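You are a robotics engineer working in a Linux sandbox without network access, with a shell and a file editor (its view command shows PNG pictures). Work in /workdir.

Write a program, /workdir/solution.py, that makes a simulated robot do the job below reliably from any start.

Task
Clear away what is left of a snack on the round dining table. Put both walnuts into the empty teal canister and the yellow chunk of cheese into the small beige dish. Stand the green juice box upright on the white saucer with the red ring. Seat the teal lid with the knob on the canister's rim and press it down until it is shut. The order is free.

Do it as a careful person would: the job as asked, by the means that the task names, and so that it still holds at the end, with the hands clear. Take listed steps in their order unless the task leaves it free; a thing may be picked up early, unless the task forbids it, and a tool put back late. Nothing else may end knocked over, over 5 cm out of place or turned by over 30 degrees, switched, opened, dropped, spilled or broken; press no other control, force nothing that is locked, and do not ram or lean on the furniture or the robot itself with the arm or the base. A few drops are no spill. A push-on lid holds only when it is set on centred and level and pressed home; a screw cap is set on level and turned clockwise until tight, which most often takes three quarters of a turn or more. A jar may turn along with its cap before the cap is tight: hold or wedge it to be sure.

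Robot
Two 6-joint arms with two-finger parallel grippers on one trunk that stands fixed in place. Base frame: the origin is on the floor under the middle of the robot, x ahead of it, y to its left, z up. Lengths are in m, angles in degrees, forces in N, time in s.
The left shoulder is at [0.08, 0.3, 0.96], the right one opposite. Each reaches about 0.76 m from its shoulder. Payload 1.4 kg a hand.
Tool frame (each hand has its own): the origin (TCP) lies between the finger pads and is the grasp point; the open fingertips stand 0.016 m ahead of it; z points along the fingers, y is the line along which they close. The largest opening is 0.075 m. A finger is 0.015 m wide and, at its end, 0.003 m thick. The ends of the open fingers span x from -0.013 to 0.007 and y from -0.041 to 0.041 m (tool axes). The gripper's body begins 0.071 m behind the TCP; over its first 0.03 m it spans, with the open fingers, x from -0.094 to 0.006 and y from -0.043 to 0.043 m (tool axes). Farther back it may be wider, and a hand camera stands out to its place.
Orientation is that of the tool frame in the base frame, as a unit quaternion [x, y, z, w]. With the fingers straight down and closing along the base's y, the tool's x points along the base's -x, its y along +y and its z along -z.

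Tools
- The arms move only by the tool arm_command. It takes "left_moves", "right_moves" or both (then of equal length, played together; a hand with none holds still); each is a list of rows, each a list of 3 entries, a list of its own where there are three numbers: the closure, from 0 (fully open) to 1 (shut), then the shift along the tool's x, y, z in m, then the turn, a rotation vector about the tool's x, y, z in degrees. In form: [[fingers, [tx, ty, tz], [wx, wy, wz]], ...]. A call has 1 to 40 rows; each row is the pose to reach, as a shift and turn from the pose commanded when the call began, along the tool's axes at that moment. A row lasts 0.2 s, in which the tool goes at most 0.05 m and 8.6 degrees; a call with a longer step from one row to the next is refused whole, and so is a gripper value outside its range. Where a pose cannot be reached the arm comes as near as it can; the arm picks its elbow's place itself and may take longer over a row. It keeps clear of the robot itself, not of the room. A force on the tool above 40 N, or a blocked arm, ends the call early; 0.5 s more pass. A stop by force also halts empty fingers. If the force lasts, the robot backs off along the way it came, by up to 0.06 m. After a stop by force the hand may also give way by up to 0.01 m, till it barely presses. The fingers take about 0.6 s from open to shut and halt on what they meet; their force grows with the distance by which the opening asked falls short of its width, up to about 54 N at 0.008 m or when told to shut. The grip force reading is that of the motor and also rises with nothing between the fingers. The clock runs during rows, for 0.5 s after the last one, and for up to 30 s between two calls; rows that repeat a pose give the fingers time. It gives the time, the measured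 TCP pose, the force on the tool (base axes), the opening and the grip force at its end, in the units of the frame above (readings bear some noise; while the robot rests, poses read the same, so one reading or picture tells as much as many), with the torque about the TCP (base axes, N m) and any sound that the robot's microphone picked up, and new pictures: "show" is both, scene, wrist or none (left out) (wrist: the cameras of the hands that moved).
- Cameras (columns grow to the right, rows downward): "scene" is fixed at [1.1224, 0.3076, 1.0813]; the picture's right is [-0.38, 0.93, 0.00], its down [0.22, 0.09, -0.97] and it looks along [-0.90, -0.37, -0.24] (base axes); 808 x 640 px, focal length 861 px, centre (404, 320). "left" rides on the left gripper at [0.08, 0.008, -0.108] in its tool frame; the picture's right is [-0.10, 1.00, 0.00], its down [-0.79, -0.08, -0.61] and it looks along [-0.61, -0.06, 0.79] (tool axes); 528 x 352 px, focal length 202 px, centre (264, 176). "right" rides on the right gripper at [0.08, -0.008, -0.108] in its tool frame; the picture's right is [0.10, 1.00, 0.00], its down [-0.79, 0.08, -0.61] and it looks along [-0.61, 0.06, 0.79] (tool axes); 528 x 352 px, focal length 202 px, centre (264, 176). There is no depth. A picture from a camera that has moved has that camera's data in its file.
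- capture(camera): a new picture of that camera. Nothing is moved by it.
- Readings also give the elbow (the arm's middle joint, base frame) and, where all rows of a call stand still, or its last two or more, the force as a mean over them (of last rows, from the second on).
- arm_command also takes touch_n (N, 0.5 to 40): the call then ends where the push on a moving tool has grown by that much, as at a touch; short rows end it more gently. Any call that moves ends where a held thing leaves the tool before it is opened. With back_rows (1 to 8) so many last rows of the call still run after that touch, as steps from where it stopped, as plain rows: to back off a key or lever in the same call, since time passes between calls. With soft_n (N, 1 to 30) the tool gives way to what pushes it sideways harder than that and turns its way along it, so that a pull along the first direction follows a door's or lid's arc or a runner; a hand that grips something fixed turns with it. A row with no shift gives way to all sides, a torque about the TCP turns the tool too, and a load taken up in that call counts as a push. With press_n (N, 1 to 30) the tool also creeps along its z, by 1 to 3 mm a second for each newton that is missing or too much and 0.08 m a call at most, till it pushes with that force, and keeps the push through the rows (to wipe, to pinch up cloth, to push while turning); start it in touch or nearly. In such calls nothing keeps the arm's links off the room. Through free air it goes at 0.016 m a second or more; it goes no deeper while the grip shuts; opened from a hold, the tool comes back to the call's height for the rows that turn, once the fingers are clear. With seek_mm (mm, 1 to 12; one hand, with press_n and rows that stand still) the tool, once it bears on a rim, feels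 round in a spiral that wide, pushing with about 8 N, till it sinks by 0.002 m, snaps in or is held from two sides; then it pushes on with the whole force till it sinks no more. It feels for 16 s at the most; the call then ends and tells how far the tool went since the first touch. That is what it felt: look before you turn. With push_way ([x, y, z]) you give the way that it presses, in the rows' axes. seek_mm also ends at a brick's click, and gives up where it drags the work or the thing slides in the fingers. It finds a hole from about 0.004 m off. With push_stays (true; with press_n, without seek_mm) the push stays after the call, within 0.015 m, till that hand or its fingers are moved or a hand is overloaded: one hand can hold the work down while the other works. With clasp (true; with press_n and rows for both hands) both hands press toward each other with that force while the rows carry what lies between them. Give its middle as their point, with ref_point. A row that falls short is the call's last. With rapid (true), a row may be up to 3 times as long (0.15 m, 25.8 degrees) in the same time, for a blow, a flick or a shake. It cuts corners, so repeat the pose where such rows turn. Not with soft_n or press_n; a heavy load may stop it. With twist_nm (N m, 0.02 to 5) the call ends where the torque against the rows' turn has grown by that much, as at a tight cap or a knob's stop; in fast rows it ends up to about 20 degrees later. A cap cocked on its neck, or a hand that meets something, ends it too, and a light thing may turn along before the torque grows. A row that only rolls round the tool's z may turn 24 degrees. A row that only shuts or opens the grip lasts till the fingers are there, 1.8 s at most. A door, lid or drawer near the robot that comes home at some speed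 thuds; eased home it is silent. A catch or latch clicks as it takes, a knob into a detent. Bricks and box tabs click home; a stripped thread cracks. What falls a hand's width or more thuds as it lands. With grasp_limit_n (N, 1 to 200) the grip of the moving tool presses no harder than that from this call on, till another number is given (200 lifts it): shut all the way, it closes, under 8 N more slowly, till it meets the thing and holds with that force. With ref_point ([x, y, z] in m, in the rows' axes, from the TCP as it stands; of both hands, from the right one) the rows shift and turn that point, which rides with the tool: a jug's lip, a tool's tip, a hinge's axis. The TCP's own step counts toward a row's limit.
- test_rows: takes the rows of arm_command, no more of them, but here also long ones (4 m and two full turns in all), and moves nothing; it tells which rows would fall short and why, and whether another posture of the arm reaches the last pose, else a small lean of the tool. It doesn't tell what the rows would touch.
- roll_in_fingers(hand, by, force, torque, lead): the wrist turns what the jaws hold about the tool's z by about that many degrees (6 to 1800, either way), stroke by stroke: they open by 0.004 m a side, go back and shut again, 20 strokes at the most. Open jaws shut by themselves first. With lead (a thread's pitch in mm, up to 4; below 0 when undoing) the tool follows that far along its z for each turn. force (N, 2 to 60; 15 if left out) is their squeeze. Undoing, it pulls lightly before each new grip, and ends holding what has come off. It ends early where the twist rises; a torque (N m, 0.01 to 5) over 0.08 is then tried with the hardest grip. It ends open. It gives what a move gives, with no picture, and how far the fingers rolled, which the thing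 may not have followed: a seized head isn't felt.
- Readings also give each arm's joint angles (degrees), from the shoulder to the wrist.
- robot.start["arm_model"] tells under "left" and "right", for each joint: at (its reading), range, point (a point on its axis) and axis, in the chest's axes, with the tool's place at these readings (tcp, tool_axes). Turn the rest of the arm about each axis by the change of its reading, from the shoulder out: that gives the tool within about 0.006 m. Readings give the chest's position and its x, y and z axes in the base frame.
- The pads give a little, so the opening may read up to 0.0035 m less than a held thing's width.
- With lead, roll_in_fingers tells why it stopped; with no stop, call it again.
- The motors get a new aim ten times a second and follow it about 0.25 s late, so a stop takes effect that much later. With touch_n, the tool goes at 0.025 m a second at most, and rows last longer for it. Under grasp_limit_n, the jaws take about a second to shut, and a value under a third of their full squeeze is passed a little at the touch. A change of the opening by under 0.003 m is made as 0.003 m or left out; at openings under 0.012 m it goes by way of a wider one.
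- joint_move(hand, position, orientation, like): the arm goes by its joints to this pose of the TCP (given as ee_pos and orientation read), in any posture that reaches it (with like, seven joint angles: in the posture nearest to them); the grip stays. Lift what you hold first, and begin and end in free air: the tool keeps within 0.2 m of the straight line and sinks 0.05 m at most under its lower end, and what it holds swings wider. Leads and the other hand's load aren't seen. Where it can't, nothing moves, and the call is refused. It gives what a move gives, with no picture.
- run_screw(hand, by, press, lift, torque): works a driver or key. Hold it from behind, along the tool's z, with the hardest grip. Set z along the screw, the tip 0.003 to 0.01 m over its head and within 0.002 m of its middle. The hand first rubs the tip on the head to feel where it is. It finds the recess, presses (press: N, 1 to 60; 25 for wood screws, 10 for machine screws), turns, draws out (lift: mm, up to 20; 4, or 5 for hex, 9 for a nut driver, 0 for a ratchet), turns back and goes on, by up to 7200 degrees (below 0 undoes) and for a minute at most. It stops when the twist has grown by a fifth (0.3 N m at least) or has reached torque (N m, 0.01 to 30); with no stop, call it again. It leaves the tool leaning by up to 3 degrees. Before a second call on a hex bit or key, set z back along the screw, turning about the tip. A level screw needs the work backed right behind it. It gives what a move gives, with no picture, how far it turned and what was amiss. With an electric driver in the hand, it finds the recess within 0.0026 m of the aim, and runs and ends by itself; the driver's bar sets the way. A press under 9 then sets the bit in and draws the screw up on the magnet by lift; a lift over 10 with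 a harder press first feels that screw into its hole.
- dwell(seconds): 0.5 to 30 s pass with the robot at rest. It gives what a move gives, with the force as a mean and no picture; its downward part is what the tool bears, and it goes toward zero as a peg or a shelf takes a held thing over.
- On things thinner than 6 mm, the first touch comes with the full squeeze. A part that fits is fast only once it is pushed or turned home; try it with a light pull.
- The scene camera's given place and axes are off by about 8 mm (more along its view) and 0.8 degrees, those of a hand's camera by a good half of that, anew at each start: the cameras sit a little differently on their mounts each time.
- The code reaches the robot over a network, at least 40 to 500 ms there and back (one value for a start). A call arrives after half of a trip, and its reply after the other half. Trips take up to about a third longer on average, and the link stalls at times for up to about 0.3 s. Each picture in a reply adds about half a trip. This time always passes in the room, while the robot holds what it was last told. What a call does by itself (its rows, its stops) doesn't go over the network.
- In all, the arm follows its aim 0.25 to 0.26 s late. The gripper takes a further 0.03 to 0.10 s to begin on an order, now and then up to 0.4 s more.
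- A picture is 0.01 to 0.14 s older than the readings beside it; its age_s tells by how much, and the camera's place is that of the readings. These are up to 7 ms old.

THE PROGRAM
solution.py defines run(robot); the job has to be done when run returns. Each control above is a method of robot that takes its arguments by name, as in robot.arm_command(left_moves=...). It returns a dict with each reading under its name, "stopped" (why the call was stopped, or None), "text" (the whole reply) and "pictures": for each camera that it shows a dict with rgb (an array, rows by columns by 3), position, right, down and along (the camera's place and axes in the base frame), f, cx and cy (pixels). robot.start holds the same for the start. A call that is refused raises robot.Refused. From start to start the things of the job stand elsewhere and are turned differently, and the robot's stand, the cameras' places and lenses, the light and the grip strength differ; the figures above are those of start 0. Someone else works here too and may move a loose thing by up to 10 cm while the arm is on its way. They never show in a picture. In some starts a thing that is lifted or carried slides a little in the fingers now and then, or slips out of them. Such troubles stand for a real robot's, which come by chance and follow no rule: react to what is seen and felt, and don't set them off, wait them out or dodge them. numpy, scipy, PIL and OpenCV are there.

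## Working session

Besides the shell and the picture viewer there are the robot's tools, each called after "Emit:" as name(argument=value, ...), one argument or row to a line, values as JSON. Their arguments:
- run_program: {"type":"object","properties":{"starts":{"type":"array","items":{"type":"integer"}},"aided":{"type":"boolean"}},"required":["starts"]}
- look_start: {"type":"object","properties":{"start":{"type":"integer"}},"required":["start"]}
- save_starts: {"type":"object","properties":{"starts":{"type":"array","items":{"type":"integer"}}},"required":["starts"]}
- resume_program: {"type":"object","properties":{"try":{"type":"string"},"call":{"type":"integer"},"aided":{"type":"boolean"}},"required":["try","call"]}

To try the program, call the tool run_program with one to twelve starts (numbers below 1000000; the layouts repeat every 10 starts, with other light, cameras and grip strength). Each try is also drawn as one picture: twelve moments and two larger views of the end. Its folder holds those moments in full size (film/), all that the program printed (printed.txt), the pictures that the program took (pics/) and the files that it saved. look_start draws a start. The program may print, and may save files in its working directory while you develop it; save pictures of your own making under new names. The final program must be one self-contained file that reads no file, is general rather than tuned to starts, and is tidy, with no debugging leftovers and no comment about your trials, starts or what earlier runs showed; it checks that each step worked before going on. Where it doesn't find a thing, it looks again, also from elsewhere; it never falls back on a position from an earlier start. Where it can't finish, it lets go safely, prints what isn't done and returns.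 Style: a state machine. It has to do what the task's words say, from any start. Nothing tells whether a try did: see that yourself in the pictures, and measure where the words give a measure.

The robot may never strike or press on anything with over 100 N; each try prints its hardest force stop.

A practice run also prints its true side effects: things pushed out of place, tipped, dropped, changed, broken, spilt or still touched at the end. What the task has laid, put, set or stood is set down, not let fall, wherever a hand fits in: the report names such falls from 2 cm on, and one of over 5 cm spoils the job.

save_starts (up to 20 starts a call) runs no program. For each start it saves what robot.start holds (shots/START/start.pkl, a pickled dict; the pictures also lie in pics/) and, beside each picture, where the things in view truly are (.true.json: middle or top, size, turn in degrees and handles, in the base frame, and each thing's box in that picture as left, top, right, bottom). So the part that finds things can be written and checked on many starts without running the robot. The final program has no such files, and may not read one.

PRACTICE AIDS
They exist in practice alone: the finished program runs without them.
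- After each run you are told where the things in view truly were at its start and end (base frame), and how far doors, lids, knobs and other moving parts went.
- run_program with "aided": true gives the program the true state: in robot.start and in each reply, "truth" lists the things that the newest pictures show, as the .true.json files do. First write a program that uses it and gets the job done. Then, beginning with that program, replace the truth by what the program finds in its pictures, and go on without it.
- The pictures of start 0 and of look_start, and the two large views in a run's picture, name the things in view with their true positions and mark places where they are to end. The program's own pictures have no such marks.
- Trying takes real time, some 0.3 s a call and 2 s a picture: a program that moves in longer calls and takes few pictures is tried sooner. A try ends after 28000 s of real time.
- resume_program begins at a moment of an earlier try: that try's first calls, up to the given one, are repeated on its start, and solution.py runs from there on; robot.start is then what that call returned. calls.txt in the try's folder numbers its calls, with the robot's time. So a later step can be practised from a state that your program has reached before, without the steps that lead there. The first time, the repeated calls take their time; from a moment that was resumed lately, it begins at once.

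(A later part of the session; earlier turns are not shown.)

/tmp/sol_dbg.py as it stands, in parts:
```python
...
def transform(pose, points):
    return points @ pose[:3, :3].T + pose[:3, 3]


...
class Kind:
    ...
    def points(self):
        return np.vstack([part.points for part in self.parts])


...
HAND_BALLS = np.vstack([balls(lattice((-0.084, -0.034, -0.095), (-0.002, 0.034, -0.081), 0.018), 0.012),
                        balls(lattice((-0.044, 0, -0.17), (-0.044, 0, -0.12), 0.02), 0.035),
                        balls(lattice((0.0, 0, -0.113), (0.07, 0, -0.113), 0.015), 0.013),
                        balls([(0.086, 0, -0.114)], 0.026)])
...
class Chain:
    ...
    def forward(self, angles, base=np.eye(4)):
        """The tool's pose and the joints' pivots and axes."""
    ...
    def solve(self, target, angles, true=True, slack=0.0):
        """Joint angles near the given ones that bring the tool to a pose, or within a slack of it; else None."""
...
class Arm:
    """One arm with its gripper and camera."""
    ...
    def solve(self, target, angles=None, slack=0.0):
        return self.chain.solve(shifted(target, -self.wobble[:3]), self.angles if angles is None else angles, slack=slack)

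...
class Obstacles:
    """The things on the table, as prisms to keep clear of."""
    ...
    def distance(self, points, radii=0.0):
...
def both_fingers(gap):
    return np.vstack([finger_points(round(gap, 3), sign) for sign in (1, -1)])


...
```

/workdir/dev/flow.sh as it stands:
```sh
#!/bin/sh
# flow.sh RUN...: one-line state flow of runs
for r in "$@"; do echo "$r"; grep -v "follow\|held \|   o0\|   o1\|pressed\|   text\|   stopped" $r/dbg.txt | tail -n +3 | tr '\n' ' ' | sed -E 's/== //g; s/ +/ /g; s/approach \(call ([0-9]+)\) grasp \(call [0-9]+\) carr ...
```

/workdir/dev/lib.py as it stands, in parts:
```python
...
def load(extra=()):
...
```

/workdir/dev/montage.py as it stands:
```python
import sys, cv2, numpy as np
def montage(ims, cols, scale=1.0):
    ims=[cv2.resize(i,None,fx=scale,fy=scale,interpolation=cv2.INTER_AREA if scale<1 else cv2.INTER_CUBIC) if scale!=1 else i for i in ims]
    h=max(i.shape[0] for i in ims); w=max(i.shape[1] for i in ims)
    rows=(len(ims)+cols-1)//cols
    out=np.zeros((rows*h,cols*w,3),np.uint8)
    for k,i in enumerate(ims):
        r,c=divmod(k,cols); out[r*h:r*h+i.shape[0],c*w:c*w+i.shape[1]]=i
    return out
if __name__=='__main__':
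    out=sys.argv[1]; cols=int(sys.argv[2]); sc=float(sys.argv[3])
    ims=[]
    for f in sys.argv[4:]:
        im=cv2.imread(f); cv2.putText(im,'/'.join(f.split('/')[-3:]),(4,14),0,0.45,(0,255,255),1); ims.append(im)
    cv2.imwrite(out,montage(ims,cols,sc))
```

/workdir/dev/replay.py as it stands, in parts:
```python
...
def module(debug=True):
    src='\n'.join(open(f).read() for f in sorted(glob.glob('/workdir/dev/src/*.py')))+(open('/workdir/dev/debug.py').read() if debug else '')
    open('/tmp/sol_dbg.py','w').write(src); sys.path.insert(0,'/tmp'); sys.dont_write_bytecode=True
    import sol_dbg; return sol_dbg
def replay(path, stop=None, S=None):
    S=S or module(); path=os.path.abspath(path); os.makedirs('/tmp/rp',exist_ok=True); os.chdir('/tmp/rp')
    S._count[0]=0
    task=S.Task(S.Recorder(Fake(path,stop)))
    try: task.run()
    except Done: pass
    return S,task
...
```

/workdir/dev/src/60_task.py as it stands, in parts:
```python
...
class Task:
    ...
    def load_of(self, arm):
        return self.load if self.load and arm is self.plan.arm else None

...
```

Emit:
run_program(
  starts=[100,101,102,103,104,105,106,107,108,109,110,111],
)

```text
start 100: the program ran to its end; ended at 384 s after 216 calls; force stops 0; side effects: none; picture: runs/016_start100/film.png
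truly, at the start (base frame, m): walnut middle [0.424, 0.069, 0.755], turned 145.0 degrees; canister middle [0.477, 0.161, 0.807], turned 44.0 degrees; walnut middle [0.631, -0.086, 0.754], turned -94.0 degrees; cheese chunk middle [0.496, -0.252, 0.76], turned -5.0 degrees; nut dish middle [0.426, -0.303, 0.755], turned -101.0 degrees; juice box middle [0.389, -0.199, 0.799], turned 165.0 degrees; saucer middle [0.367, -0.039, 0.749], turned 59.0 degrees; lid middle [0.389, -0.199, 0.856], turned 165.0 degrees; lid middle [0.593, 0.246, 0.762], turned -45.0 degrees; starched lace doily middle [0.688, -0.245, 0.741], turned -53.0 degrees; crystal paperweight middle [0.701, -0.235, 0.782], turned -52.0 degrees
truly, at the end (base frame, m): canister middle [0.477, 0.161, 0.807], turned 44.0 degrees; cheese chunk middle [0.426, -0.304, 0.77], turned 1.0 degrees; nut dish middle [0.426, -0.303, 0.755], turned -101.0 degrees; juice box middle [0.366, -0.04, 0.803], turned -134.0 degrees; saucer middle [0.367, -0.039, 0.749], turned 59.0 degrees; lid middle [0.477, 0.161, 0.883], turned -45.0 degrees

start 101: the program ran to its end; ended at 406 s after 193 calls; force stops 0; side effects: none; picture: runs/016_start101/film.png
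truly, at the start (base frame, m): walnut middle [0.377, 0.122, 0.755], turned 51.0 degrees; canister middle [0.57, 0.154, 0.807], turned 51.0 degrees; walnut middle [0.598, 0.028, 0.754], turned -54.0 degrees; cheese chunk middle [0.469, -0.381, 0.76], turned -115.0 degrees; nut dish middle [0.416, -0.302, 0.755], turned -92.0 degrees; juice box middle [0.411, -0.149, 0.799], turned -50.0 degrees; saucer middle [0.475, -0.02, 0.749], turned 115.0 degrees; lid middle [0.411, -0.149, 0.856], turned -50.0 degrees; lid middle [0.628, 0.281, 0.762], turned -45.0 degrees; starched lace doily middle [0.723, -0.21, 0.741], turned -53.0 degrees; crystal paperweight middle [0.736, -0.2, 0.782], turned -52.0 degrees
truly, at the end (base frame, m): canister middle [0.57, 0.154, 0.807], turned 51.0 degrees; cheese chunk middle [0.417, -0.302, 0.77], turned -91.0 degrees; nut dish middle [0.416, -0.302, 0.755], turned -92.0 degrees; juice box middle [0.47, -0.017, 0.803], turned -32.0 degrees; saucer middle [0.475, -0.02, 0.749], turned 115.0 degrees

start 102: the program ran to its end; ended at 381 s after 192 calls; force stops 0; side effects: none; picture: runs/016_start102/film.png
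truly, at the start (base frame, m): walnut middle [0.409, 0.106, 0.755], turned -151.0 degrees; canister middle [0.521, 0.045, 0.807], turned -39.0 degrees; walnut middle [0.528, -0.155, 0.754], turned -101.0 degrees; cheese chunk middle [0.554, -0.289, 0.76], turned 132.0 degrees; nut dish middle [0.422, -0.387, 0.755], turned 6.0 degrees; juice box middle [0.398, -0.209, 0.799], turned 35.0 degrees; saucer middle [0.424, -0.074, 0.749], turned -43.0 degrees; lid middle [0.398, -0.209, 0.856], turned 35.0 degrees; lid middle [0.628, 0.211, 0.762], turned -45.0 degrees; starched lace doily middle [0.723, -0.281, 0.741], turned -53.0 degrees; crystal paperweight middle [0.736, -0.271, 0.782], turned -52.0 degrees
truly, at the end (base frame, m): canister middle [0.521, 0.045, 0.807], turned -39.0 degrees; cheese chunk middle [0.422, -0.387, 0.77], turned 165.0 degrees; nut dish middle [0.422, -0.387, 0.755], turned 6.0 degrees; juice box middle [0.42, -0.075, 0.803], turned 46.0 degrees; saucer middle [0.424, -0.074, 0.749], turned -43.0 degrees

start 103: the program ran to its end; ended at 364 s after 190 calls; force stops 0; side effects: none; picture: runs/016_start103/film.png
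truly, at the start (base frame, m): walnut middle [0.353, 0.151, 0.755], turned -111.0 degrees; canister middle [0.459, 0.216, 0.807], turned -136.0 degrees; walnut middle [0.642, 0.027, 0.754], turned 70.0 degrees; cheese chunk middle [0.415, -0.351, 0.76], turned 77.0 degrees; nut dish middle [0.333, -0.146, 0.755], turned -136.0 degrees; juice box middle [0.426, -0.206, 0.799], turned -119.0 degrees; saucer middle [0.396, 0.042, 0.749], turned -45.0 degrees; lid middle [0.426, -0.206, 0.856], turned -119.0 degrees; lid middle [0.593, 0.317, 0.762], turned -45.0 degrees; starched lace doily middle [0.688, -0.175, 0.741], turned -53.0 degrees; crystal paperweight middle [0.701, -0.165, 0.782], turned -52.0 degrees
truly, at the end (base frame, m): canister middle [0.459, 0.216, 0.807], turned -136.0 degrees; cheese chunk middle [0.333, -0.146, 0.77], turned 29.0 degrees; nut dish middle [0.333, -0.146, 0.755], turned -136.0 degrees; juice box middle [0.393, 0.039, 0.803], turned -136.0 degrees; saucer middle [0.396, 0.042, 0.749], turned -45.0 degrees; lid middle [0.459, 0.216, 0.883], turned -45.0 degrees

start 104: the program ran to its end; ended at 357 s after 192 calls; force stops 0; side effects: none; picture: runs/016_start104/film.png
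truly, at the start (base frame, m): walnut middle [0.378, 0.105, 0.755], turned -43.0 degrees; canister middle [0.46, 0.171, 0.807], turned -50.0 degrees; walnut middle [0.576, -0.111, 0.754], turned -108.0 degrees; cheese chunk middle [0.524, -0.214, 0.76], turned -63.0 degrees; nut dish middle [0.359, -0.259, 0.755], turned 29.0 degrees; juice box middle [0.489, -0.146, 0.799], turned 145.0 degrees; saucer middle [0.402, -0.05, 0.749], turned 146.0 degrees; lid middle [0.489, -0.146, 0.856], turned 145.0 degrees; lid middle [0.593, 0.246, 0.762], turned -45.0 degrees; starched lace doily middle [0.688, -0.245, 0.741], turned -53.0 degrees; crystal paperweight middle [0.701, -0.235, 0.782], turned -52.0 degrees
truly, at the end (base frame, m): canister middle [0.46, 0.171, 0.807], turned -50.0 degrees; cheese chunk middle [0.359, -0.259, 0.77], turned 15.0 degrees; nut dish middle [0.359, -0.259, 0.755], turned 29.0 degrees; juice box middle [0.399, -0.051, 0.803], turned -149.0 degrees; saucer middle [0.402, -0.05, 0.749], turned 145.0 degrees; lid middle [0.46, 0.171, 0.883], turned -30.0 degrees

start 105: the program ran to its end; ended at 379 s after 197 calls; force stops 0; side effects: none; picture: runs/016_start105/film.png
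truly, at the start (base frame, m): walnut middle [0.454, 0.225, 0.755], turned 0.0 degrees; canister middle [0.519, 0.116, 0.807], turned -131.0 degrees; walnut middle [0.558, -0.078, 0.754], turned -7.0 degrees; cheese chunk middle [0.393, -0.245, 0.76], turned 130.0 degrees; nut dish middle [0.405, -0.387, 0.755], turned -129.0 degrees; juice box middle [0.488, -0.246, 0.799], turned -27.0 degrees; saucer middle [0.414, -0.051, 0.749], turned 123.0 degrees; lid middle [0.488, -0.246, 0.856], turned -27.0 degrees; lid middle [0.593, 0.246, 0.762], turned -45.0 degrees; starched lace doily middle [0.688, -0.245, 0.741], turned -53.0 degrees; crystal paperweight middle [0.701, -0.235, 0.782], turned -52.0 degrees
truly, at the end (base frame, m): canister middle [0.519, 0.116, 0.807], turned -131.0 degrees; cheese chunk middle [0.405, -0.387, 0.77], turned 164.0 degrees; nut dish middle [0.405, -0.387, 0.755], turned -129.0 degrees; juice box middle [0.41, -0.053, 0.803], turned 31.0 degrees; saucer middle [0.414, -0.051, 0.749], turned 123.0 degrees

start 106: the program ran to its end; ended at 331 s after 190 calls; force stops 0; side effects: none; picture: runs/016_start106/film.png
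truly, at the start (base frame, m): walnut middle [0.332, 0.154, 0.755], turned -128.0 degrees; canister middle [0.403, 0.216, 0.807], turned 137.0 degrees; walnut middle [0.542, -0.086, 0.754], turned 161.0 degrees; cheese chunk middle [0.39, -0.296, 0.76], turned 49.0 degrees; nut dish middle [0.438, -0.198, 0.755], turned 145.0 degrees; juice box middle [0.317, -0.109, 0.799], turned 149.0 degrees; saucer middle [0.363, 0.022, 0.749], turned -134.0 degrees; lid middle [0.317, -0.109, 0.856], turned 149.0 degrees; lid middle [0.557, 0.281, 0.762], turned -45.0 degrees; starched lace doily middle [0.652, -0.21, 0.741], turned -53.0 degrees; crystal paperweight middle [0.665, -0.2, 0.782], turned -52.0 degrees; round dining table middle [0.729, -0.088, 0.37], turned -35.0 degrees
truly, at the end (base frame, m): canister middle [0.403, 0.216, 0.807], turned 137.0 degrees; cheese chunk middle [0.439, -0.198, 0.77], turned 15.0 degrees; nut dish middle [0.438, -0.198, 0.755], turned 145.0 degrees; juice box middle [0.361, 0.025, 0.803], turned 134.0 degrees; saucer middle [0.363, 0.022, 0.749], turned -134.0 degrees; lid middle [0.403, 0.216, 0.883], turned -30.0 degrees

start 107: the program ran to its end; ended at 369 s after 187 calls; force stops 0; side effects: none; picture: runs/016_start107/film.png
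truly, at the start (base frame, m): walnut middle [0.397, 0.103, 0.755], turned 112.0 degrees; canister middle [0.478, 0.181, 0.807], turned -52.0 degrees; walnut middle [0.52, 0.02, 0.754], turned 55.0 degrees; cheese chunk middle [0.491, -0.413, 0.76], turned -143.0 degrees; nut dish middle [0.353, -0.248, 0.755], turned -178.0 degrees; juice box middle [0.455, -0.298, 0.799], turned -79.0 degrees; saucer middle [0.368, -0.036, 0.749], turned 59.0 degrees; lid middle [0.455, -0.298, 0.856], turned -79.0 degrees; lid middle [0.593, 0.246, 0.762], turned -45.0 degrees; starched lace doily middle [0.688, -0.245, 0.741], turned -53.0 degrees; crystal paperweight middle [0.701, -0.235, 0.782], turned -52.0 degrees
truly, at the end (base frame, m): canister middle [0.478, 0.181, 0.807], turned -52.0 degrees; cheese chunk middle [0.352, -0.248, 0.77], turned -165.0 degrees; nut dish middle [0.353, -0.248, 0.755], turned -178.0 degrees; juice box middle [0.364, -0.039, 0.803], turned -44.0 degrees; saucer middle [0.368, -0.036, 0.749], turned 59.0 degrees; lid middle [0.478, 0.181, 0.883], turned -15.0 degrees

start 108: the program ran to its end; ended at 336 s after 192 calls; force stops 0; side effects: none; picture: runs/016_start108/film.png
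truly, at the start (base frame, m): walnut middle [0.329, 0.047, 0.755], turned 36.0 degrees; canister middle [0.466, 0.162, 0.807], turned -149.0 degrees; walnut middle [0.598, 0.062, 0.754], turned 138.0 degrees; cheese chunk middle [0.391, -0.333, 0.76], turned 148.0 degrees; nut dish middle [0.327, -0.204, 0.755], turned 158.0 degrees; juice box middle [0.464, -0.221, 0.799], turned -6.0 degrees; saucer middle [0.409, -0.064, 0.749], turned -23.0 degrees; lid middle [0.464, -0.221, 0.856], turned -6.0 degrees; lid middle [0.593, 0.246, 0.762], turned -45.0 degrees; starched lace doily middle [0.688, -0.245, 0.741], turned -53.0 degrees; crystal paperweight middle [0.701, -0.235, 0.782], turned -52.0 degrees
truly, at the end (base frame, m): canister middle [0.459, 0.173, 0.807], turned -143.0 degrees; cheese chunk middle [0.327, -0.205, 0.77], turned -165.0 degrees; nut dish middle [0.327, -0.204, 0.755], turned 157.0 degrees; juice box middle [0.405, -0.066, 0.803], turned 31.0 degrees; saucer middle [0.409, -0.064, 0.749], turned -23.0 degrees; lid middle [0.459, 0.173, 0.883], turned -31.0 degrees

start 109: the program ran to its end; ended at 354 s after 210 calls; force stops 0; side effects: none; picture: runs/016_start109/film.png
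truly, at the start (base frame, m): walnut middle [0.407, 0.067, 0.755], turned -178.0 degrees; canister middle [0.532, 0.042, 0.807], turned 137.0 degrees; walnut middle [0.569, -0.1, 0.754], turned 60.0 degrees; cheese chunk middle [0.554, -0.274, 0.76], turned 96.0 degrees; nut dish middle [0.403, -0.345, 0.755], turned -147.0 degrees; juice box middle [0.462, -0.216, 0.799], turned -90.0 degrees; saucer middle [0.431, -0.064, 0.749], turned -45.0 degrees; lid middle [0.462, -0.216, 0.856], turned -90.0 degrees; lid middle [0.628, 0.211, 0.762], turned -45.0 degrees; starched lace doily middle [0.723, -0.281, 0.741], turned -53.0 degrees; crystal paperweight middle [0.736, -0.271, 0.782], turned -52.0 degrees
truly, at the end (base frame, m): canister middle [0.532, 0.042, 0.807], turned 137.0 degrees; cheese chunk middle [0.402, -0.345, 0.77], turned 165.0 degrees; nut dish middle [0.403, -0.345, 0.755], turned -147.0 degrees; juice box middle [0.426, -0.064, 0.803], turned -147.0 degrees; saucer middle [0.431, -0.064, 0.749], turned -45.0 degrees
The juice box has slid down in the fingers; it is put back and taken anew

start 110: the program ran to its end; ended at 343 s after 211 calls; force stops 0; side effects: none; picture: runs/016_start110/film.png
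truly, at the start (base frame, m): walnut middle [0.424, 0.069, 0.755], turned 145.0 degrees; canister middle [0.477, 0.161, 0.807], turned 44.0 degrees; walnut middle [0.631, -0.086, 0.754], turned -94.0 degrees; cheese chunk middle [0.496, -0.252, 0.76], turned -5.0 degrees; nut dish middle [0.426, -0.303, 0.755], turned -101.0 degrees; juice box middle [0.389, -0.199, 0.799], turned 165.0 degrees; saucer middle [0.367, -0.039, 0.749], turned 59.0 degrees; lid middle [0.389, -0.199, 0.856], turned 165.0 degrees; lid middle [0.593, 0.246, 0.762], turned -45.0 degrees; starched lace doily middle [0.688, -0.245, 0.741], turned -53.0 degrees; crystal paperweight middle [0.701, -0.235, 0.782], turned -52.0 degrees
truly, at the end (base frame, m): canister middle [0.476, 0.161, 0.807], turned 44.0 degrees; cheese chunk middle [0.426, -0.304, 0.77], turned 1.0 degrees; nut dish middle [0.426, -0.303, 0.755], turned -101.0 degrees; juice box middle [0.365, -0.039, 0.803], turned -134.0 degrees; saucer middle [0.367, -0.039, 0.749], turned 59.0 degrees; lid middle [0.476, 0.161, 0.883], turned -45.0 degrees

start 111: the program ran to its end; ended at 373 s after 193 calls; force stops 0; side effects: none; picture: runs/016_start111/film.png
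truly, at the start (base frame, m): walnut middle [0.377, 0.122, 0.755], turned 51.0 degrees; canister middle [0.57, 0.154, 0.807], turned 51.0 degrees; walnut middle [0.598, 0.028, 0.754], turned -54.0 degrees; cheese chunk middle [0.469, -0.381, 0.76], turned -115.0 degrees; nut dish middle [0.416, -0.302, 0.755], turned -92.0 degrees; juice box middle [0.411, -0.149, 0.799], turned -50.0 degrees; saucer middle [0.475, -0.02, 0.749], turned 115.0 degrees; lid middle [0.411, -0.149, 0.856], turned -50.0 degrees; lid middle [0.628, 0.281, 0.762], turned -45.0 degrees; starched lace doily middle [0.723, -0.21, 0.741], turned -53.0 degrees; crystal paperweight middle [0.736, -0.2, 0.782], turned -52.0 degrees
truly, at the end (base frame, m): canister middle [0.57, 0.154, 0.807], turned 51.0 degrees; cheese chunk middle [0.416, -0.302, 0.77], turned -90.0 degrees; nut dish middle [0.416, -0.302, 0.755], turned -92.0 degrees; juice box middle [0.471, -0.017, 0.803], turned -31.0 degrees; saucer middle [0.475, -0.02, 0.749], turned 115.0 degrees
```

```bash
cd /workdir; for r in runs/016_*; do echo -n "$(basename $r): "; grep -o "heard: [a-z, ]*" $r/dbg.txt | tr '\n' ' '; grep -c "Not done" $r/dbg.txt; done; W=900 sh dev/flow.sh runs/016_start108; grep -n "canister@\|==" runs/016_start108/dbg.txt | sed -E 's/.*(o[0-9]+ [a-z]+).*(canister@[0-9.,-]+).*/\1 \2/' | tr '\n' ' ' | sed 's/(call //g' | cut -c1-3000
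```

```text
016_start100: heard: thud heard: snap 0
016_start101: heard: thud heard: thud heard: snap 0
016_start102: heard: thud heard: snap 0
016_start103: heard: thud heard: snap 0
016_start104: heard: thud heard: snap 0
016_start105: heard: thud heard: snap 0
016_start106: heard: thud heard: snap 0
016_start107: heard: snap 0
016_start108: heard: snap 0
016_start109: heard: thud heard: snap 0
016_start110: heard: snap 0
016_start111: heard: thud heard: snap 0
runs/016_start108
juice box[ 46.8 -22.3] right y-7 t18 c1.76 AGCS@47 ck cheese[ 39.4 -33.8] right y-32 t10 c2.06 AGCS@71 ck walnut[33.2 4.6] left y32 t10 c2.26 AGCS@95 ck walnut[60.3 6.2] left y1 t39 c3.04 approach@119 grasp@123 carry@131 carry@134 set_down@137 ck lid[59.9 24.4] left y-30 t25 c1.83 AGCS@145 press@169 ck choose@178 verify@178 choose@191 finish@191 

1:== calibrate 0) 2:   canister@0.471,0.161 juice box@0.468,-0.223,173° lid@0.599,0.244 saucer@0.413,-0.066 cheese@0.393,-0.337,147° walnut@0.332,0.047,34° walnut@0.603,0.060,-38° dish@0.330,-0.206 doily@0.686,-0.245 3:== choose 47) 5:== approach 47) 8:== grasp 51) 15:== carry 59) o017 right canister@0.471,0.161 19:== set_down 62) o018 right canister@0.471,0.161 26:== check 69) o019 right canister@0.471,0.160 28:== choose 71) 30:== approach 71) 33:== grasp 75) 40:== carry 83) o023 right canister@0.470,0.160 44:== set_down 86) o024 right canister@0.470,0.160 51:== check 93) o025 right canister@0.470,0.160 53:== choose 95) 55:== approach 95) o026 left canister@0.471,0.160 59:== grasp 100) 66:== carry 108) o029 left canister@0.471,0.161 70:== set_down 111) o030 left canister@0.471,0.161 76:== check 117) o031 left canister@0.471,0.161 78:== choose 119) 80:== approach 119) 83:== grasp 123) 90:== carry 131) o035 left canister@0.463,0.172 94:== carry 134) o036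 left canister@0.463,0.172 98:== set_down 137) o037 left canister@0.463,0.172 104:== check 143) o038 left canister@0.463,0.172 106:== choose 145) 108:== approach 145) o039 left canister@0.464,0.172 111:== grasp 149) o040 left canister@0.464,0.172 o041 left canister@0.464,0.172 118:== carry 157) o042 left canister@0.464,0.172 122:== set_down 160) o043 left canister@0.464,0.172 o044 left canister@0.464,0.172 132:== press 169) 139:== check 176) o045 left canister@0.464,0.172 141:== choose 178) 142:== verify 178) o046 left canister@0.464,0.172 o047 right canister@0.464,0.172 o048 right canister@0.464,0.172 150:== choose 191) 151:== finish 191) 
```

View /workdir/runs/016_start108/film.png

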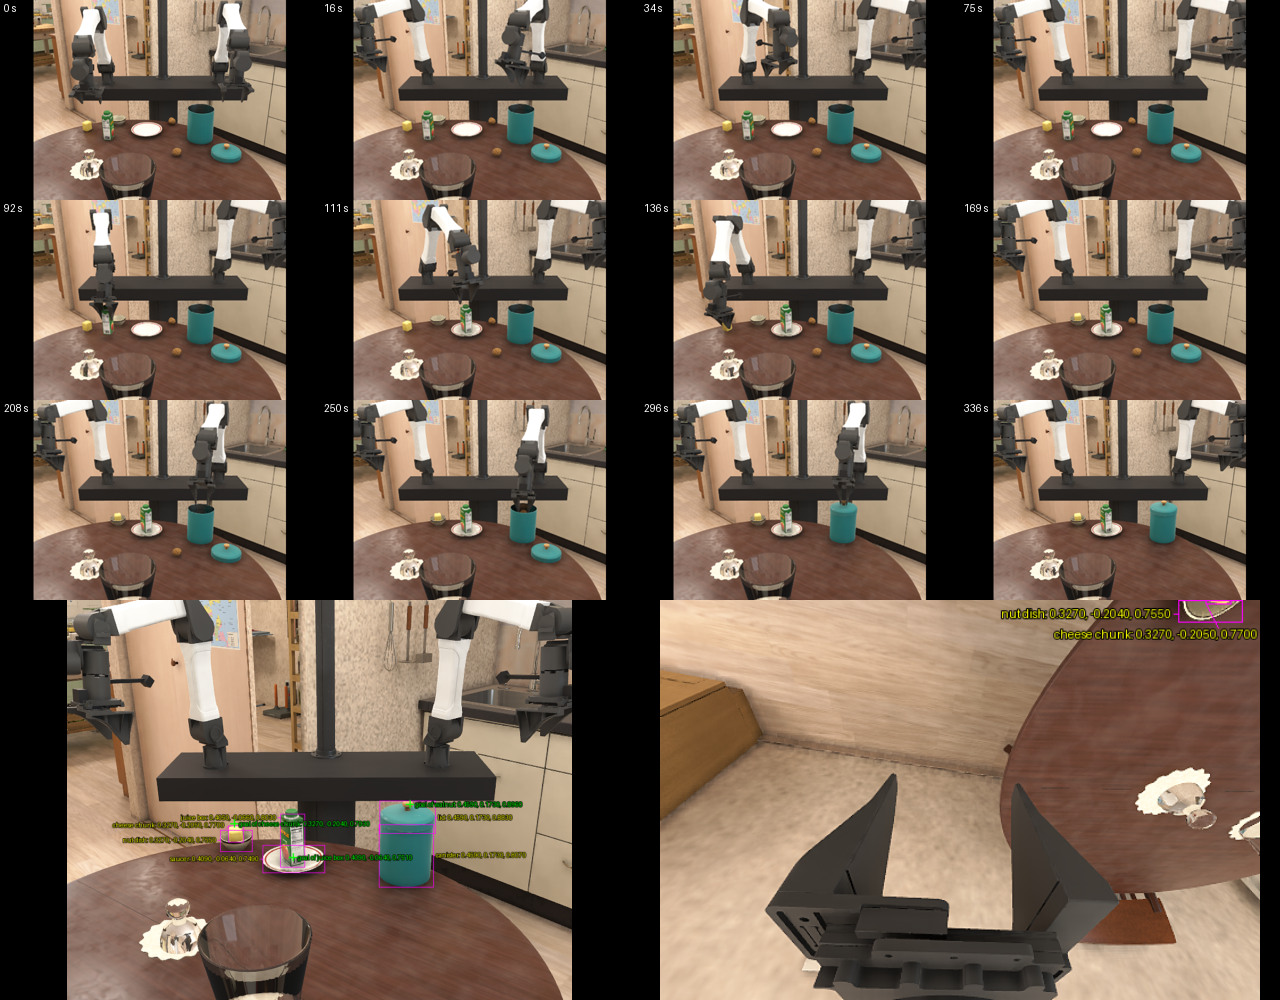

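```bash
cd /workdir; sed -n 78,97p runs/016_start108/dbg.txt | cut -c1-200; cat > dev/t_clear.py <<'EOF'
"""t_clear.py RUN...: replay and list the moves whose modelled clearance was small"""
import sys, os, io, contextlib, numpy as np
sys.path.insert(0,'/workdir/dev')
import replay as RP
S=RP.module(); S.SAVE[0]=False
LIM=float(os.environ.get('LIM',.015)); out=[]; T=[None]
init=S.Task.__init__
def _i(self,r): init(self,r); T[0]=self
S.Task.__init__=_i
fol=S.Arm.follow
def f(self,poses,*a):
    t=T[0]; ang=self.angles; best=(9,)
    for k,p in enumerate(poses):
        ang=self.solve(p,ang,.005)
        if ang is None: break
        piv=self.chain.forward(ang)[1]
        parts={'hand':(S.transform(p,S.HAND_BALLS[:,:3]),S.HAND_BALLS[:,3]),'fingers':(S.transform(p,S.both_fingers(self.gap)),0.)}
        for j in (2,3,4): parts[f'link{j}']=(np.linspace(piv[j],piv[j+1],12),np.full(12,.045))
        ld=t.load_of(self)
        if ld: parts['load']=(S.transform(p@ld.grip,ld.kind.points()),0.)
        for b in t.world.things:
            for n,(pts,r) in parts.items():
                if n in('fingers','load') and sys._getframe(1).f_code.co_name!='travel': continue
                d=S.Obstacles([b]).distance(pts,r)
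                if d<best[0]:
                    i=int(np.argmin([S.Obstacles([b]).distance(pts[[i]],r[i]) for i in range(len(pts))])) if n=='hand' and d<LIM else 0
                    best=(d,n,b.kind.name,k,len(poses),S.HAND_BALLS[i].round(3).tolist() if n=='hand' else '')
    if best[0]<LIM: out.append(f"{len(t.robot.log)}:{sys._getframe(1).f_code.co_name} {best[0]*1e3:.0f}mm {best[1:]}")
    return fol(self,poses,*a)
S.Arm.follow=f
for p in [os.path.abspath(p) for p in sys.argv[1:]]:
    out.clear()
    with contextlib.redirect_stdout(io.StringIO()): RP.replay(p,int(os.environ.get('STOP',0)) or None,S)
    print(os.path.basename(p)); print('  '+'\n  '.join(out),flush=True)
EOF
LIM=.03 STOP=136 python dev/t_clear.py runs/016_start108 | tail -12; python dev/montage.py /tmp/m.png 2 0.6 runs/016_start108/o03[2-5].jpg
```

```text
== choose (call 119)
   walnut [60.3  6.2] left yaw 1 tilt 39 cost 3.04 2.1s
== approach (call 119)
      follow 14 err [-1.  -0.4  3.3] 0.1° F [-8.2  3.5  1.9]
   o032 left wob [ 0.3  1.3 -0.7] lid@0.599,0.244 walnut@0.603,0.061,-42° doily@0.688,-0.245
== grasp (call 123)
      follow 6 err [ 0.3 -0.5  1.6] 0.2° F [ 2.4 -0.5  1.9]
   o033 left wob [0.1 0.7 0. ] lid@0.599,0.244 walnut@0.603,0.060,-44°
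      follow 1 err [-0.6  1.3 -1.2] 0.1° F [-1.7  0.7  2.1]
      follow 5 err [-1.6  1.1 -5.6] 0.4° F [ 0.2 -0.2 -2.2]
   held fit d [-0.9  1.3 -1.4] [ 0.8 -0.7 -0.6] lean 1.1 z 24.2 gap 32.9 walnut@0.602,0.063,-44° []
   o034 left wob [ 0.2 -0.3 -0.5] lid@0.599,0.244
== carry (call 131)
      follow 22 err [-5.3  3.7 -8.1] 1.3° F [-2.2  0.7 -3.3]
   held same d [0. 0. 0.] [0. 0. 0.] lean 14.6 z 151.7 gap 32.9 walnut@0.468,0.166,-60° []
   o035 left wob [-0.1 -1.1 -0.3] saucer@0.413,-0.066 doily@0.687,-0.245 juice box@0.410,-0.069,-150° canister@0.463,0.172
== carry (call 134)
      follow 6 err [-0.4  0.7 -3. ] 0.4° F [ 0.9 -0.6 -0.6]
   held same d [0. 0. 0.] [0. 0. 0.] lean 13.7 z 156.7 gap 32.9 walnut@0.466,0.174,-60° []
   o036 left wob [-0.1 -0.8 -0.2] canister@0.463,0.172 lid@0.598,0.244 saucer@0.413,-0.066 doily@0.687,-0.245 juice box@0.410,-0.069,-150°
  54:settle 21mm ('hand', 'juice box', 0, 1, [-0.002, 0.0, -0.081, 0.012])
  68:rise 22mm ('hand', 'juice box', 0, 11, [-0.002, 0.0, -0.081, 0.012])
  72:travel 22mm ('fingers', 'cheese', 23, 24, '')
  83:travel 22mm ('load', 'dish', 18, 19, '')
  97:travel 22mm ('fingers', 'walnut', 25, 26, '')
  108:travel 23mm ('load', 'canister', 25, 26, '')
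  120:travel 22mm ('fingers', 'walnut', 13, 14, '')
  123:grasp 22mm ('hand', 'canister', 0, 6, [0.086, 0.0, -0.114, 0.026])
  126:settle 25mm ('hand', 'canister', 0, 1, [0.086, 0.0, -0.114, 0.026])
  128:grasp 24mm ('hand', 'canister', 0, 5, [0.086, 0.0, -0.114, 0.026])
  131:travel 24mm ('load', 'canister', 19, 22, '')
  134:travel 20mm ('load', 'canister', 0, 6, '')
```

View /tmp/m.png

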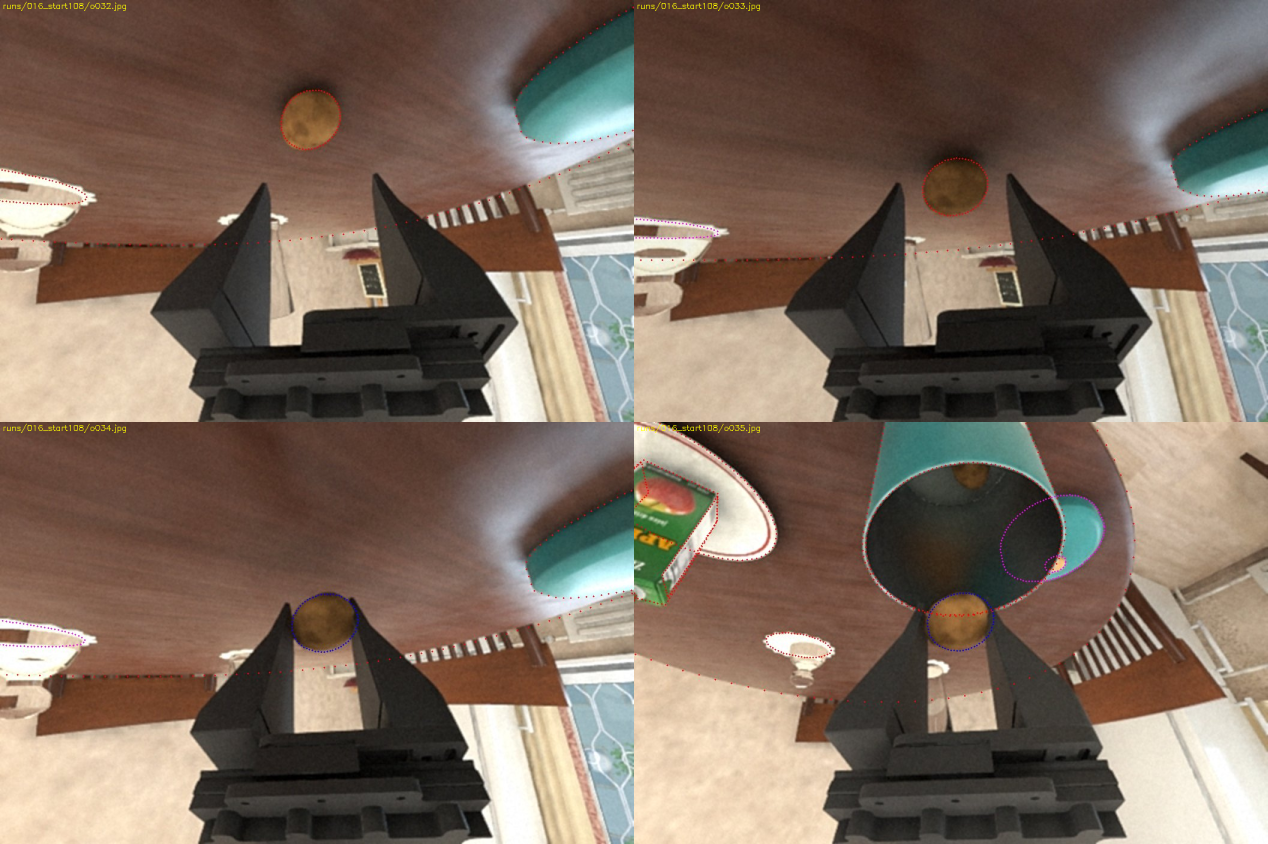

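```bash
cd /workdir; sed -n 118,134p runs/016_start108/calls.txt | cut -c1-150; cat > dev/mkreplay.py <<'EOF'
"""mkreplay.py RUN FIRST LAST NAME: solution.py that repeats logged calls and prints where a thing truly is after each"""
import sys, pickle
start,log=pickle.load(open(sys.argv[1]+'/log.pkl','rb'))
calls=[(i,n,k) for i,(n,k,r) in enumerate(log,1) if int(sys.argv[2])<=i<=int(sys.argv[3]) and n!='capture']
open('/workdir/solution.py','w').write(f'''CALLS={calls!r}
def run(robot):
    for i,n,k in CALLS:
        r=getattr(robot,n)(**k)
        if n=='arm_command':
            t=robot.capture(camera='scene')['truth']
            print(i,r['left_ee_pos'],[(q['centre'],q['yaw']) for q in t if q['name']=={sys.argv[4]!r}])
''')
EOF
python dev/mkreplay.py runs/016_start108 120 132 canister
```

```text
118 208.8 s dwell
119 209.0 s capture
120 212.7 s arm_command
121 217.0 s arm_command
122 218.2 s dwell
123 218.4 s capture
124 221.0 s arm_command
125 222.3 s dwell
126 222.5 s capture
127 224.2 s arm_command
128 227.3 s arm_command
129 229.0 s arm_command
130 230.2 s dwell
131 230.4 s capture
132 237.1 s arm_command
133 238.3 s dwell
134 238.5 s capture
```

Emit:
resume_program(
  try="016_start108",
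  call=119,
  aided=true,
)

```text
start 108: the program ran to its end; ended at 233 s after 17 calls; force stops 0; side effects: walnut is still touched; picture: runs/017_start108/film.png
truly, at the start (base frame, m): walnut middle [0.329, 0.047, 0.755], turned 36.0 degrees; canister middle [0.466, 0.162, 0.807], turned -149.0 degrees; walnut middle [0.598, 0.062, 0.754], turned 138.0 degrees; cheese chunk middle [0.391, -0.333, 0.76], turned 148.0 degrees; nut dish middle [0.327, -0.204, 0.755], turned 158.0 degrees; juice box middle [0.464, -0.221, 0.799], turned -6.0 degrees; saucer middle [0.409, -0.064, 0.749], turned -23.0 degrees; lid middle [0.464, -0.221, 0.856], turned -6.0 degrees; lid middle [0.593, 0.246, 0.762], turned -45.0 degrees; starched lace doily middle [0.688, -0.245, 0.741], turned -53.0 degrees; crystal paperweight middle [0.701, -0.235, 0.782], turned -52.0 degrees
truly, at the end (base frame, m): walnut middle [0.436, 0.177, 0.76], turned 12.0 degrees; canister middle [0.459, 0.18, 0.807], turned -134.0 degrees; walnut middle [0.471, 0.162, 0.908], turned 122.0 degrees; cheese chunk middle [0.327, -0.205, 0.77], turned -165.0 degrees; nut dish middle [0.327, -0.204, 0.755], turned 157.0 degrees; juice box middle [0.405, -0.066, 0.803], turned 31.0 degrees; saucer middle [0.409, -0.064, 0.749], turned -23.0 degrees; lid middle [0.593, 0.246, 0.762], turned -45.0 degrees; lid middle [0.405, -0.066, 0.86], turned 31.0 degrees
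120 [0.4727, 0.1677, 0.9018] [([0.466, 0.162, 0.807], -149.0)]
121 [0.601, 0.0688, 0.7929] [([0.466, 0.162, 0.807], -149.0)]
124 [0.601, 0.0655, 0.7525] [([0.466, 0.162, 0.807], -149.0)]
127 [0.6008, 0.0664, 0.7485] [([0.466, 0.162, 0.807], -149.0)]
128 [0.6004, 0.0668, 0.7466] [([0.466, 0.162, 0.807], -149.0)]
129 [0.6012, 0.0665, 0.7714] [([0.466, 0.162, 0.807], -149.0)]
132 [0.4716, 0.1677, 0.9038] [([0.459, 0.18, 0.807], -134.0)]
```

```bash
cd /workdir; cat > /tmp/mk.py <<'EOF'
import pickle, numpy as np
from scipy.spatial.transform import Rotation as R
start,log=pickle.load(open('runs/016_start108/log.pkl','rb'))
n,k,r=log[131]; rows=k['left_moves']; print(len(rows))
def P(row):
    T=np.eye(4); T[:3,3]=row[1]; T[:3,:3]=R.from_rotvec(row[2],degrees=True).as_matrix(); return T
last=np.eye(4); out=[]
for row in rows:
    S=np.linalg.inv(last)@P(row); last=P(row)
    out.append([row[0],S[:3,3].tolist(),R.from_matrix(S[:3,:3]).as_rotvec(degrees=True).tolist()])
open('solution.py','w').write(f'''ROWS={out!r}
def run(robot):
    for i,row in enumerate(ROWS):
        r=robot.arm_command(left_moves=[row],show='scene')
        print(i,r['left_ee_pos'],r['left_joint angles'],[(q['centre'][:2],q['yaw']) for q in r['truth'] if q['name']=='canister'])
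''')
EOF
python /tmp/mk.py
```

```text
22
```

Emit:
resume_program(
  try="016_start108",
  call=131,
  aided=true,
)

```text
start 108: the program ran to its end; ended at 254 s after 22 calls; force stops 0; side effects: walnut is still touched; picture: runs/018_start108/film.png
truly, at the start (base frame, m): walnut middle [0.329, 0.047, 0.755], turned 36.0 degrees; canister middle [0.466, 0.162, 0.807], turned -149.0 degrees; walnut middle [0.598, 0.062, 0.754], turned 138.0 degrees; cheese chunk middle [0.391, -0.333, 0.76], turned 148.0 degrees; nut dish middle [0.327, -0.204, 0.755], turned 158.0 degrees; juice box middle [0.464, -0.221, 0.799], turned -6.0 degrees; saucer middle [0.409, -0.064, 0.749], turned -23.0 degrees; lid middle [0.464, -0.221, 0.856], turned -6.0 degrees; lid middle [0.593, 0.246, 0.762], turned -45.0 degrees; starched lace doily middle [0.688, -0.245, 0.741], turned -53.0 degrees; crystal paperweight middle [0.701, -0.235, 0.782], turned -52.0 degrees
truly, at the end (base frame, m): canister middle [0.466, 0.162, 0.807], turned -149.0 degrees; walnut middle [0.47, 0.159, 0.909], turned 122.0 degrees; cheese chunk middle [0.327, -0.205, 0.77], turned -165.0 degrees; nut dish middle [0.327, -0.204, 0.755], turned 157.0 degrees; juice box middle [0.405, -0.066, 0.803], turned 31.0 degrees; saucer middle [0.409, -0.064, 0.749], turned -23.0 degrees; lid middle [0.593, 0.246, 0.762], turned -45.0 degrees; lid middle [0.405, -0.066, 0.86], turned 31.0 degrees
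0 [0.6007, 0.0667, 0.775] [26.7, 65.1, 0.0, 55.0, 29.4, 108.1, 24.7] [([0.466, 0.162], -149.0)]
1 [0.6, 0.0661, 0.7843] [26.8, 64.2, 0.0, 54.6, 30.7, 108.1, 24.7] [([0.466, 0.162], -149.0)]
2 [0.5996, 0.067, 0.8021] [26.7, 62.5, 0.0, 53.7, 33.3, 108.1, 24.6] [([0.466, 0.162], -149.0)]
3 [0.5998, 0.0678, 0.8223] [26.6, 61.6, 0.0, 50.7, 37.6, 108.1, 24.6] [([0.466, 0.162], -149.0)]
4 [0.5981, 0.0675, 0.8451] [26.7, 60.1, 0.0, 48.4, 41.3, 108.1, 24.6] [([0.466, 0.162], -149.0)]
5 [0.5965, 0.0678, 0.87] [26.7, 59.0, 0.0, 44.9, 45.9, 108.1, 24.6] [([0.466, 0.162], -149.0)]
6 [0.5988, 0.0665, 0.8912] [26.7, 60.1, 0.0, 38.1, 51.2, 108.0, 24.6] [([0.466, 0.162], -149.0)]
7 [0.5948, 0.07, 0.8921] [26.6, 61.5, 0.0, 34.5, 55.3, 107.9, 24.6] [([0.466, 0.162], -149.0)]
8 [0.5958, 0.0692, 0.8953] [26.6, 62.1, 0.0, 32.6, 56.3, 108.0, 24.5] [([0.466, 0.162], -149.0)]
9 [0.5966, 0.07, 0.9086] [26.5, 58.0, 0.0, 38.3, 52.5, 107.7, 24.1] [([0.466, 0.162], -149.0)]
10 [0.5879, 0.0769, 0.9005] [26.1, 56.1, 0.0, 43.0, 51.5, 107.0, 23.2] [([0.466, 0.162], -149.0)]
11 [0.5753, 0.086, 0.9011] [25.5, 51.7, 0.0, 50.4, 49.4, 105.3, 21.7] [([0.466, 0.162], -149.0)]
12 [0.5616, 0.095, 0.9028] [24.7, 47.7, 0.0, 56.9, 47.9, 103.3, 19.8] [([0.466, 0.162], -149.0)]
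13 [0.5445, 0.1093, 0.9054] [23.5, 43.0, 0.0, 64.0, 46.7, 100.9, 17.2] [([0.466, 0.162], -149.0)]
14 [0.5267, 0.122, 0.9046] [22.7, 39.2, 0.0, 70.1, 46.1, 99.1, 14.4] [([0.466, 0.162], -149.0)]
15 [0.5095, 0.1347, 0.9048] [21.5, 35.5, 0.0, 75.6, 45.6, 96.9, 11.7] [([0.466, 0.162], -149.0)]
16 [0.4918, 0.1482, 0.9056] [20.4, 32.1, 0.0, 80.6, 45.8, 95.3, 9.2] [([0.466, 0.162], -149.0)]
17 [0.4805, 0.1573, 0.9052] [19.5, 30.1, 0.0, 83.3, 46.1, 93.7, 7.1] [([0.466, 0.162], -149.0)]
18 [0.4724, 0.1629, 0.9047] [19.1, 28.8, 0.0, 85.3, 46.3, 93.3, 6.0] [([0.466, 0.162], -149.0)]
19 [0.4711, 0.1643, 0.905] [18.8, 28.6, 0.0, 85.5, 46.5, 92.9, 5.6] [([0.466, 0.162], -149.0)]
20 [0.4711, 0.1644, 0.9049] [18.8, 28.6, 0.0, 85.5, 46.5, 92.9, 5.7] [([0.466, 0.162], -149.0)]
21 [0.4711, 0.1644, 0.905] [18.8, 28.6, 0.0, 85.5, 46.5, 92.9, 5.6] [([0.466, 0.162], -149.0)]
```

```bash
cd /workdir; cat > /tmp/mk.py <<'EOF'
import pickle, sys, numpy as np
from scipy.spatial.transform import Rotation as R
start,log=pickle.load(open('runs/016_start108/log.pkl','rb'))
n,k,r=log[131]; rows=k['left_moves']
open('solution.py','w').write(f'''ROWS={rows!r}
import numpy as np
from scipy.spatial.transform import Rotation as R
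def P(row):
    T=np.eye(4); T[:3,3]=row[1]; T[:3,:3]=R.from_rotvec(row[2],degrees=True).as_matrix(); return T
def run(robot):
    for k in (8,10,12,13,14,15,16,17,18,22):
        t0=robot.dwell(seconds=0.5)['time_s']
        r=robot.arm_command(left_moves=ROWS[:k],show='scene')
        c=[(q['centre'][:2],q['yaw']) for q in r['truth'] if q['name']=='canister']
        print(k,round(r['time_s']-t0,1),r['left_ee_pos'],r['left_joint angles'],c,r['text'].split(chr(10))[0][:100])
        if c[0][1]!=-149: break
        back=[np.linalg.inv(P(ROWS[k-1]))@(P(ROWS[j]) if j>=0 else np.eye(4)) for j in range(k-2,-2,-1)]
        last=np.eye(4)
        for B in back:
            S=np.linalg.inv(last)@B; last=B
            robot.arm_command(left_moves=[[ROWS[0][0],S[:3,3].tolist(),R.from_matrix(S[:3,:3]).as_rotvec(degrees=True).tolist()]])
''')
for row in rows: print(np.round(row[1],3),np.round(row[2],1))
print(r['text'][:300])
EOF
python /tmp/mk.py
```

```text
[-0.002  0.    -0.003] [ 0. -0. -0.]
[-0.008  0.001 -0.012] [-0.  0.  0.]
[-0.017  0.002 -0.026] [-0.1  0.2  0.1]
[-0.029  0.003 -0.043] [-0.1  0.3  0.1]
[-0.042  0.004 -0.062] [-0.2  0.4  0.1]
[-0.054  0.004 -0.081] [-0.2  0.4  0.1]
[-0.057  0.006 -0.087] [-0.6  1.4  0.5]
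[-0.063  0.006 -0.097] [-0.6  1.4  0.5]
[-0.066  0.006 -0.1  ] [-0.6  1.4  0.5]
[-0.069  0.009 -0.107] [-0.   0.9  0.8]
[-0.063  0.015 -0.11 ] [0.5 1.8 1.7]
[-0.054  0.025 -0.117] [1.2 3.1 3. ]
[-0.042  0.038 -0.125] [2.2 4.9 4.6]
[-0.029  0.052 -0.134] [3.4 6.8 6.5]
[-0.014  0.067 -0.144] [4.6 8.9 8.5]
[-0.001  0.081 -0.153] [ 5.8 10.9 10.4]
[ 0.013  0.095 -0.163] [ 6.7 13.1 12.2]
[ 0.022  0.105 -0.17 ] [ 7.5 14.6 13.5]
[ 0.028  0.111 -0.174] [ 8.  15.4 14.3]
[ 0.03   0.113 -0.175] [ 8.2 15.7 14.5]
[ 0.03   0.113 -0.175] [ 8.2 15.7 14.5]
[ 0.03   0.113 -0.175] [ 8.2 15.7 14.5]
time_s: 237.1
left_ee_pos: [0.4673, 0.1686, 0.9007]
left_orientation: [0.111, 0.98, -0.01, 0.162]
left_force: [-2.2, 0.7, -3.3]
left_mean force: [-0.29, -0.32, -2.98]
left_wrist_torque: [0.02, -0.06, 0.07]
left_finger_gap: 0.0329
left_grasp_force: 16.6
left_joint angles: [18.4, 28.5, 0.0, 86.6, 46.4
```

Emit:
resume_program(
  try="016_start108",
  call=131,
  aided=true,
)

```text
start 108: the program ran to its end; ended at 312 s after 69 calls; force stops 0; side effects: walnut is still touched; picture: runs/019_start108/film.png
truly, at the start (base frame, m): walnut middle [0.329, 0.047, 0.755], turned 36.0 degrees; canister middle [0.466, 0.162, 0.807], turned -149.0 degrees; walnut middle [0.598, 0.062, 0.754], turned 138.0 degrees; cheese chunk middle [0.391, -0.333, 0.76], turned 148.0 degrees; nut dish middle [0.327, -0.204, 0.755], turned 158.0 degrees; juice box middle [0.464, -0.221, 0.799], turned -6.0 degrees; saucer middle [0.409, -0.064, 0.749], turned -23.0 degrees; lid middle [0.464, -0.221, 0.856], turned -6.0 degrees; lid middle [0.593, 0.246, 0.762], turned -45.0 degrees; starched lace doily middle [0.688, -0.245, 0.741], turned -53.0 degrees; crystal paperweight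 middle [0.701, -0.235, 0.782], turned -52.0 degrees
truly, at the end (base frame, m): canister middle [0.465, 0.163, 0.807], turned -150.0 degrees; walnut middle [0.51, 0.121, 0.891], turned 129.0 degrees; cheese chunk middle [0.327, -0.205, 0.77], turned -165.0 degrees; nut dish middle [0.327, -0.204, 0.755], turned 157.0 degrees; juice box middle [0.405, -0.066, 0.803], turned 31.0 degrees; saucer middle [0.409, -0.064, 0.749], turned -23.0 degrees; lid middle [0.593, 0.246, 0.762], turned -45.0 degrees; lid middle [0.405, -0.066, 0.86], turned 31.0 degrees; round dining table middle [0.764, -0.124, 0.37], turned -35.0 degrees; crystal paperweight middle [0.701, -0.235, 0.782], turned -52.0 degrees; starched lace doily middle [0.688, -0.245, 0.741], turned -53.0 degrees
8 2.3 [0.5981, 0.0676, 0.8904] [26.7, 61.1, 0.0, 36.1, 53.0, 108.0, 24.6] [([0.466, 0.162], -149.0)] time_s: 234.1
10 2.8 [0.5985, 0.0687, 0.9096] [26.6, 59.9, 0.0, 34.3, 54.9, 108.0, 24.4] [([0.466, 0.162], -149.0)] time_s: 245.8
12 3.2 [0.578, 0.0819, 0.9064] [25.8, 51.7, 0.0, 49.7, 49.1, 105.5, 22.1] [([0.466, 0.162], -149.0)] time_s: 259.7
13 3.5 [0.5633, 0.0922, 0.9052] [25.0, 47.9, 0.0, 56.2, 47.9, 103.5, 20.0] [([0.466, 0.162], -149.0)] time_s: 276.0
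14 3.6 [0.5477, 0.1076, 0.9062] [23.7, 42.5, 0.0, 65.0, 44.9, 101.4, 17.2] [([0.466, 0.162], -149.0)] time_s: 293.2
15 3.7 [0.5264, 0.1208, 0.9038] [22.7, 38.9, 0.0, 70.8, 45.4, 98.9, 14.6] [([0.465, 0.163], -150.0)] time_s: 311.8
```

```bash
cd /workdir; cat > /tmp/mk.py <<'EOF'
import pickle, numpy as np
from scipy.spatial.transform import Rotation as R
start,log=pickle.load(open('runs/016_start108/log.pkl','rb'))
n,k,r=log[131]; rows=k['left_moves']
def P(row):
    T=np.eye(4); T[:3,3]=row[1]; T[:3,:3]=R.from_rotvec(row[2],degrees=True).as_matrix(); return T
last=np.eye(4); out=[]
for row in rows:
    S=np.linalg.inv(last)@P(row); last=P(row)
    out.append([row[0],S[:3,3].tolist(),R.from_matrix(S[:3,:3]).as_rotvec(degrees=True).tolist()])
open('solution.py','w').write(f'''ROWS={out!r}
import pickle
def run(robot):
    L=[]
    for i,row in enumerate(ROWS):
        r=robot.arm_command(left_moves=[row],show='scene')
        r.pop('pictures'); L.append(r)
    pickle.dump(L,open('rows.pkl','wb'))
''')
EOF
python /tmp/mk.py
```

```text
(no output)
```

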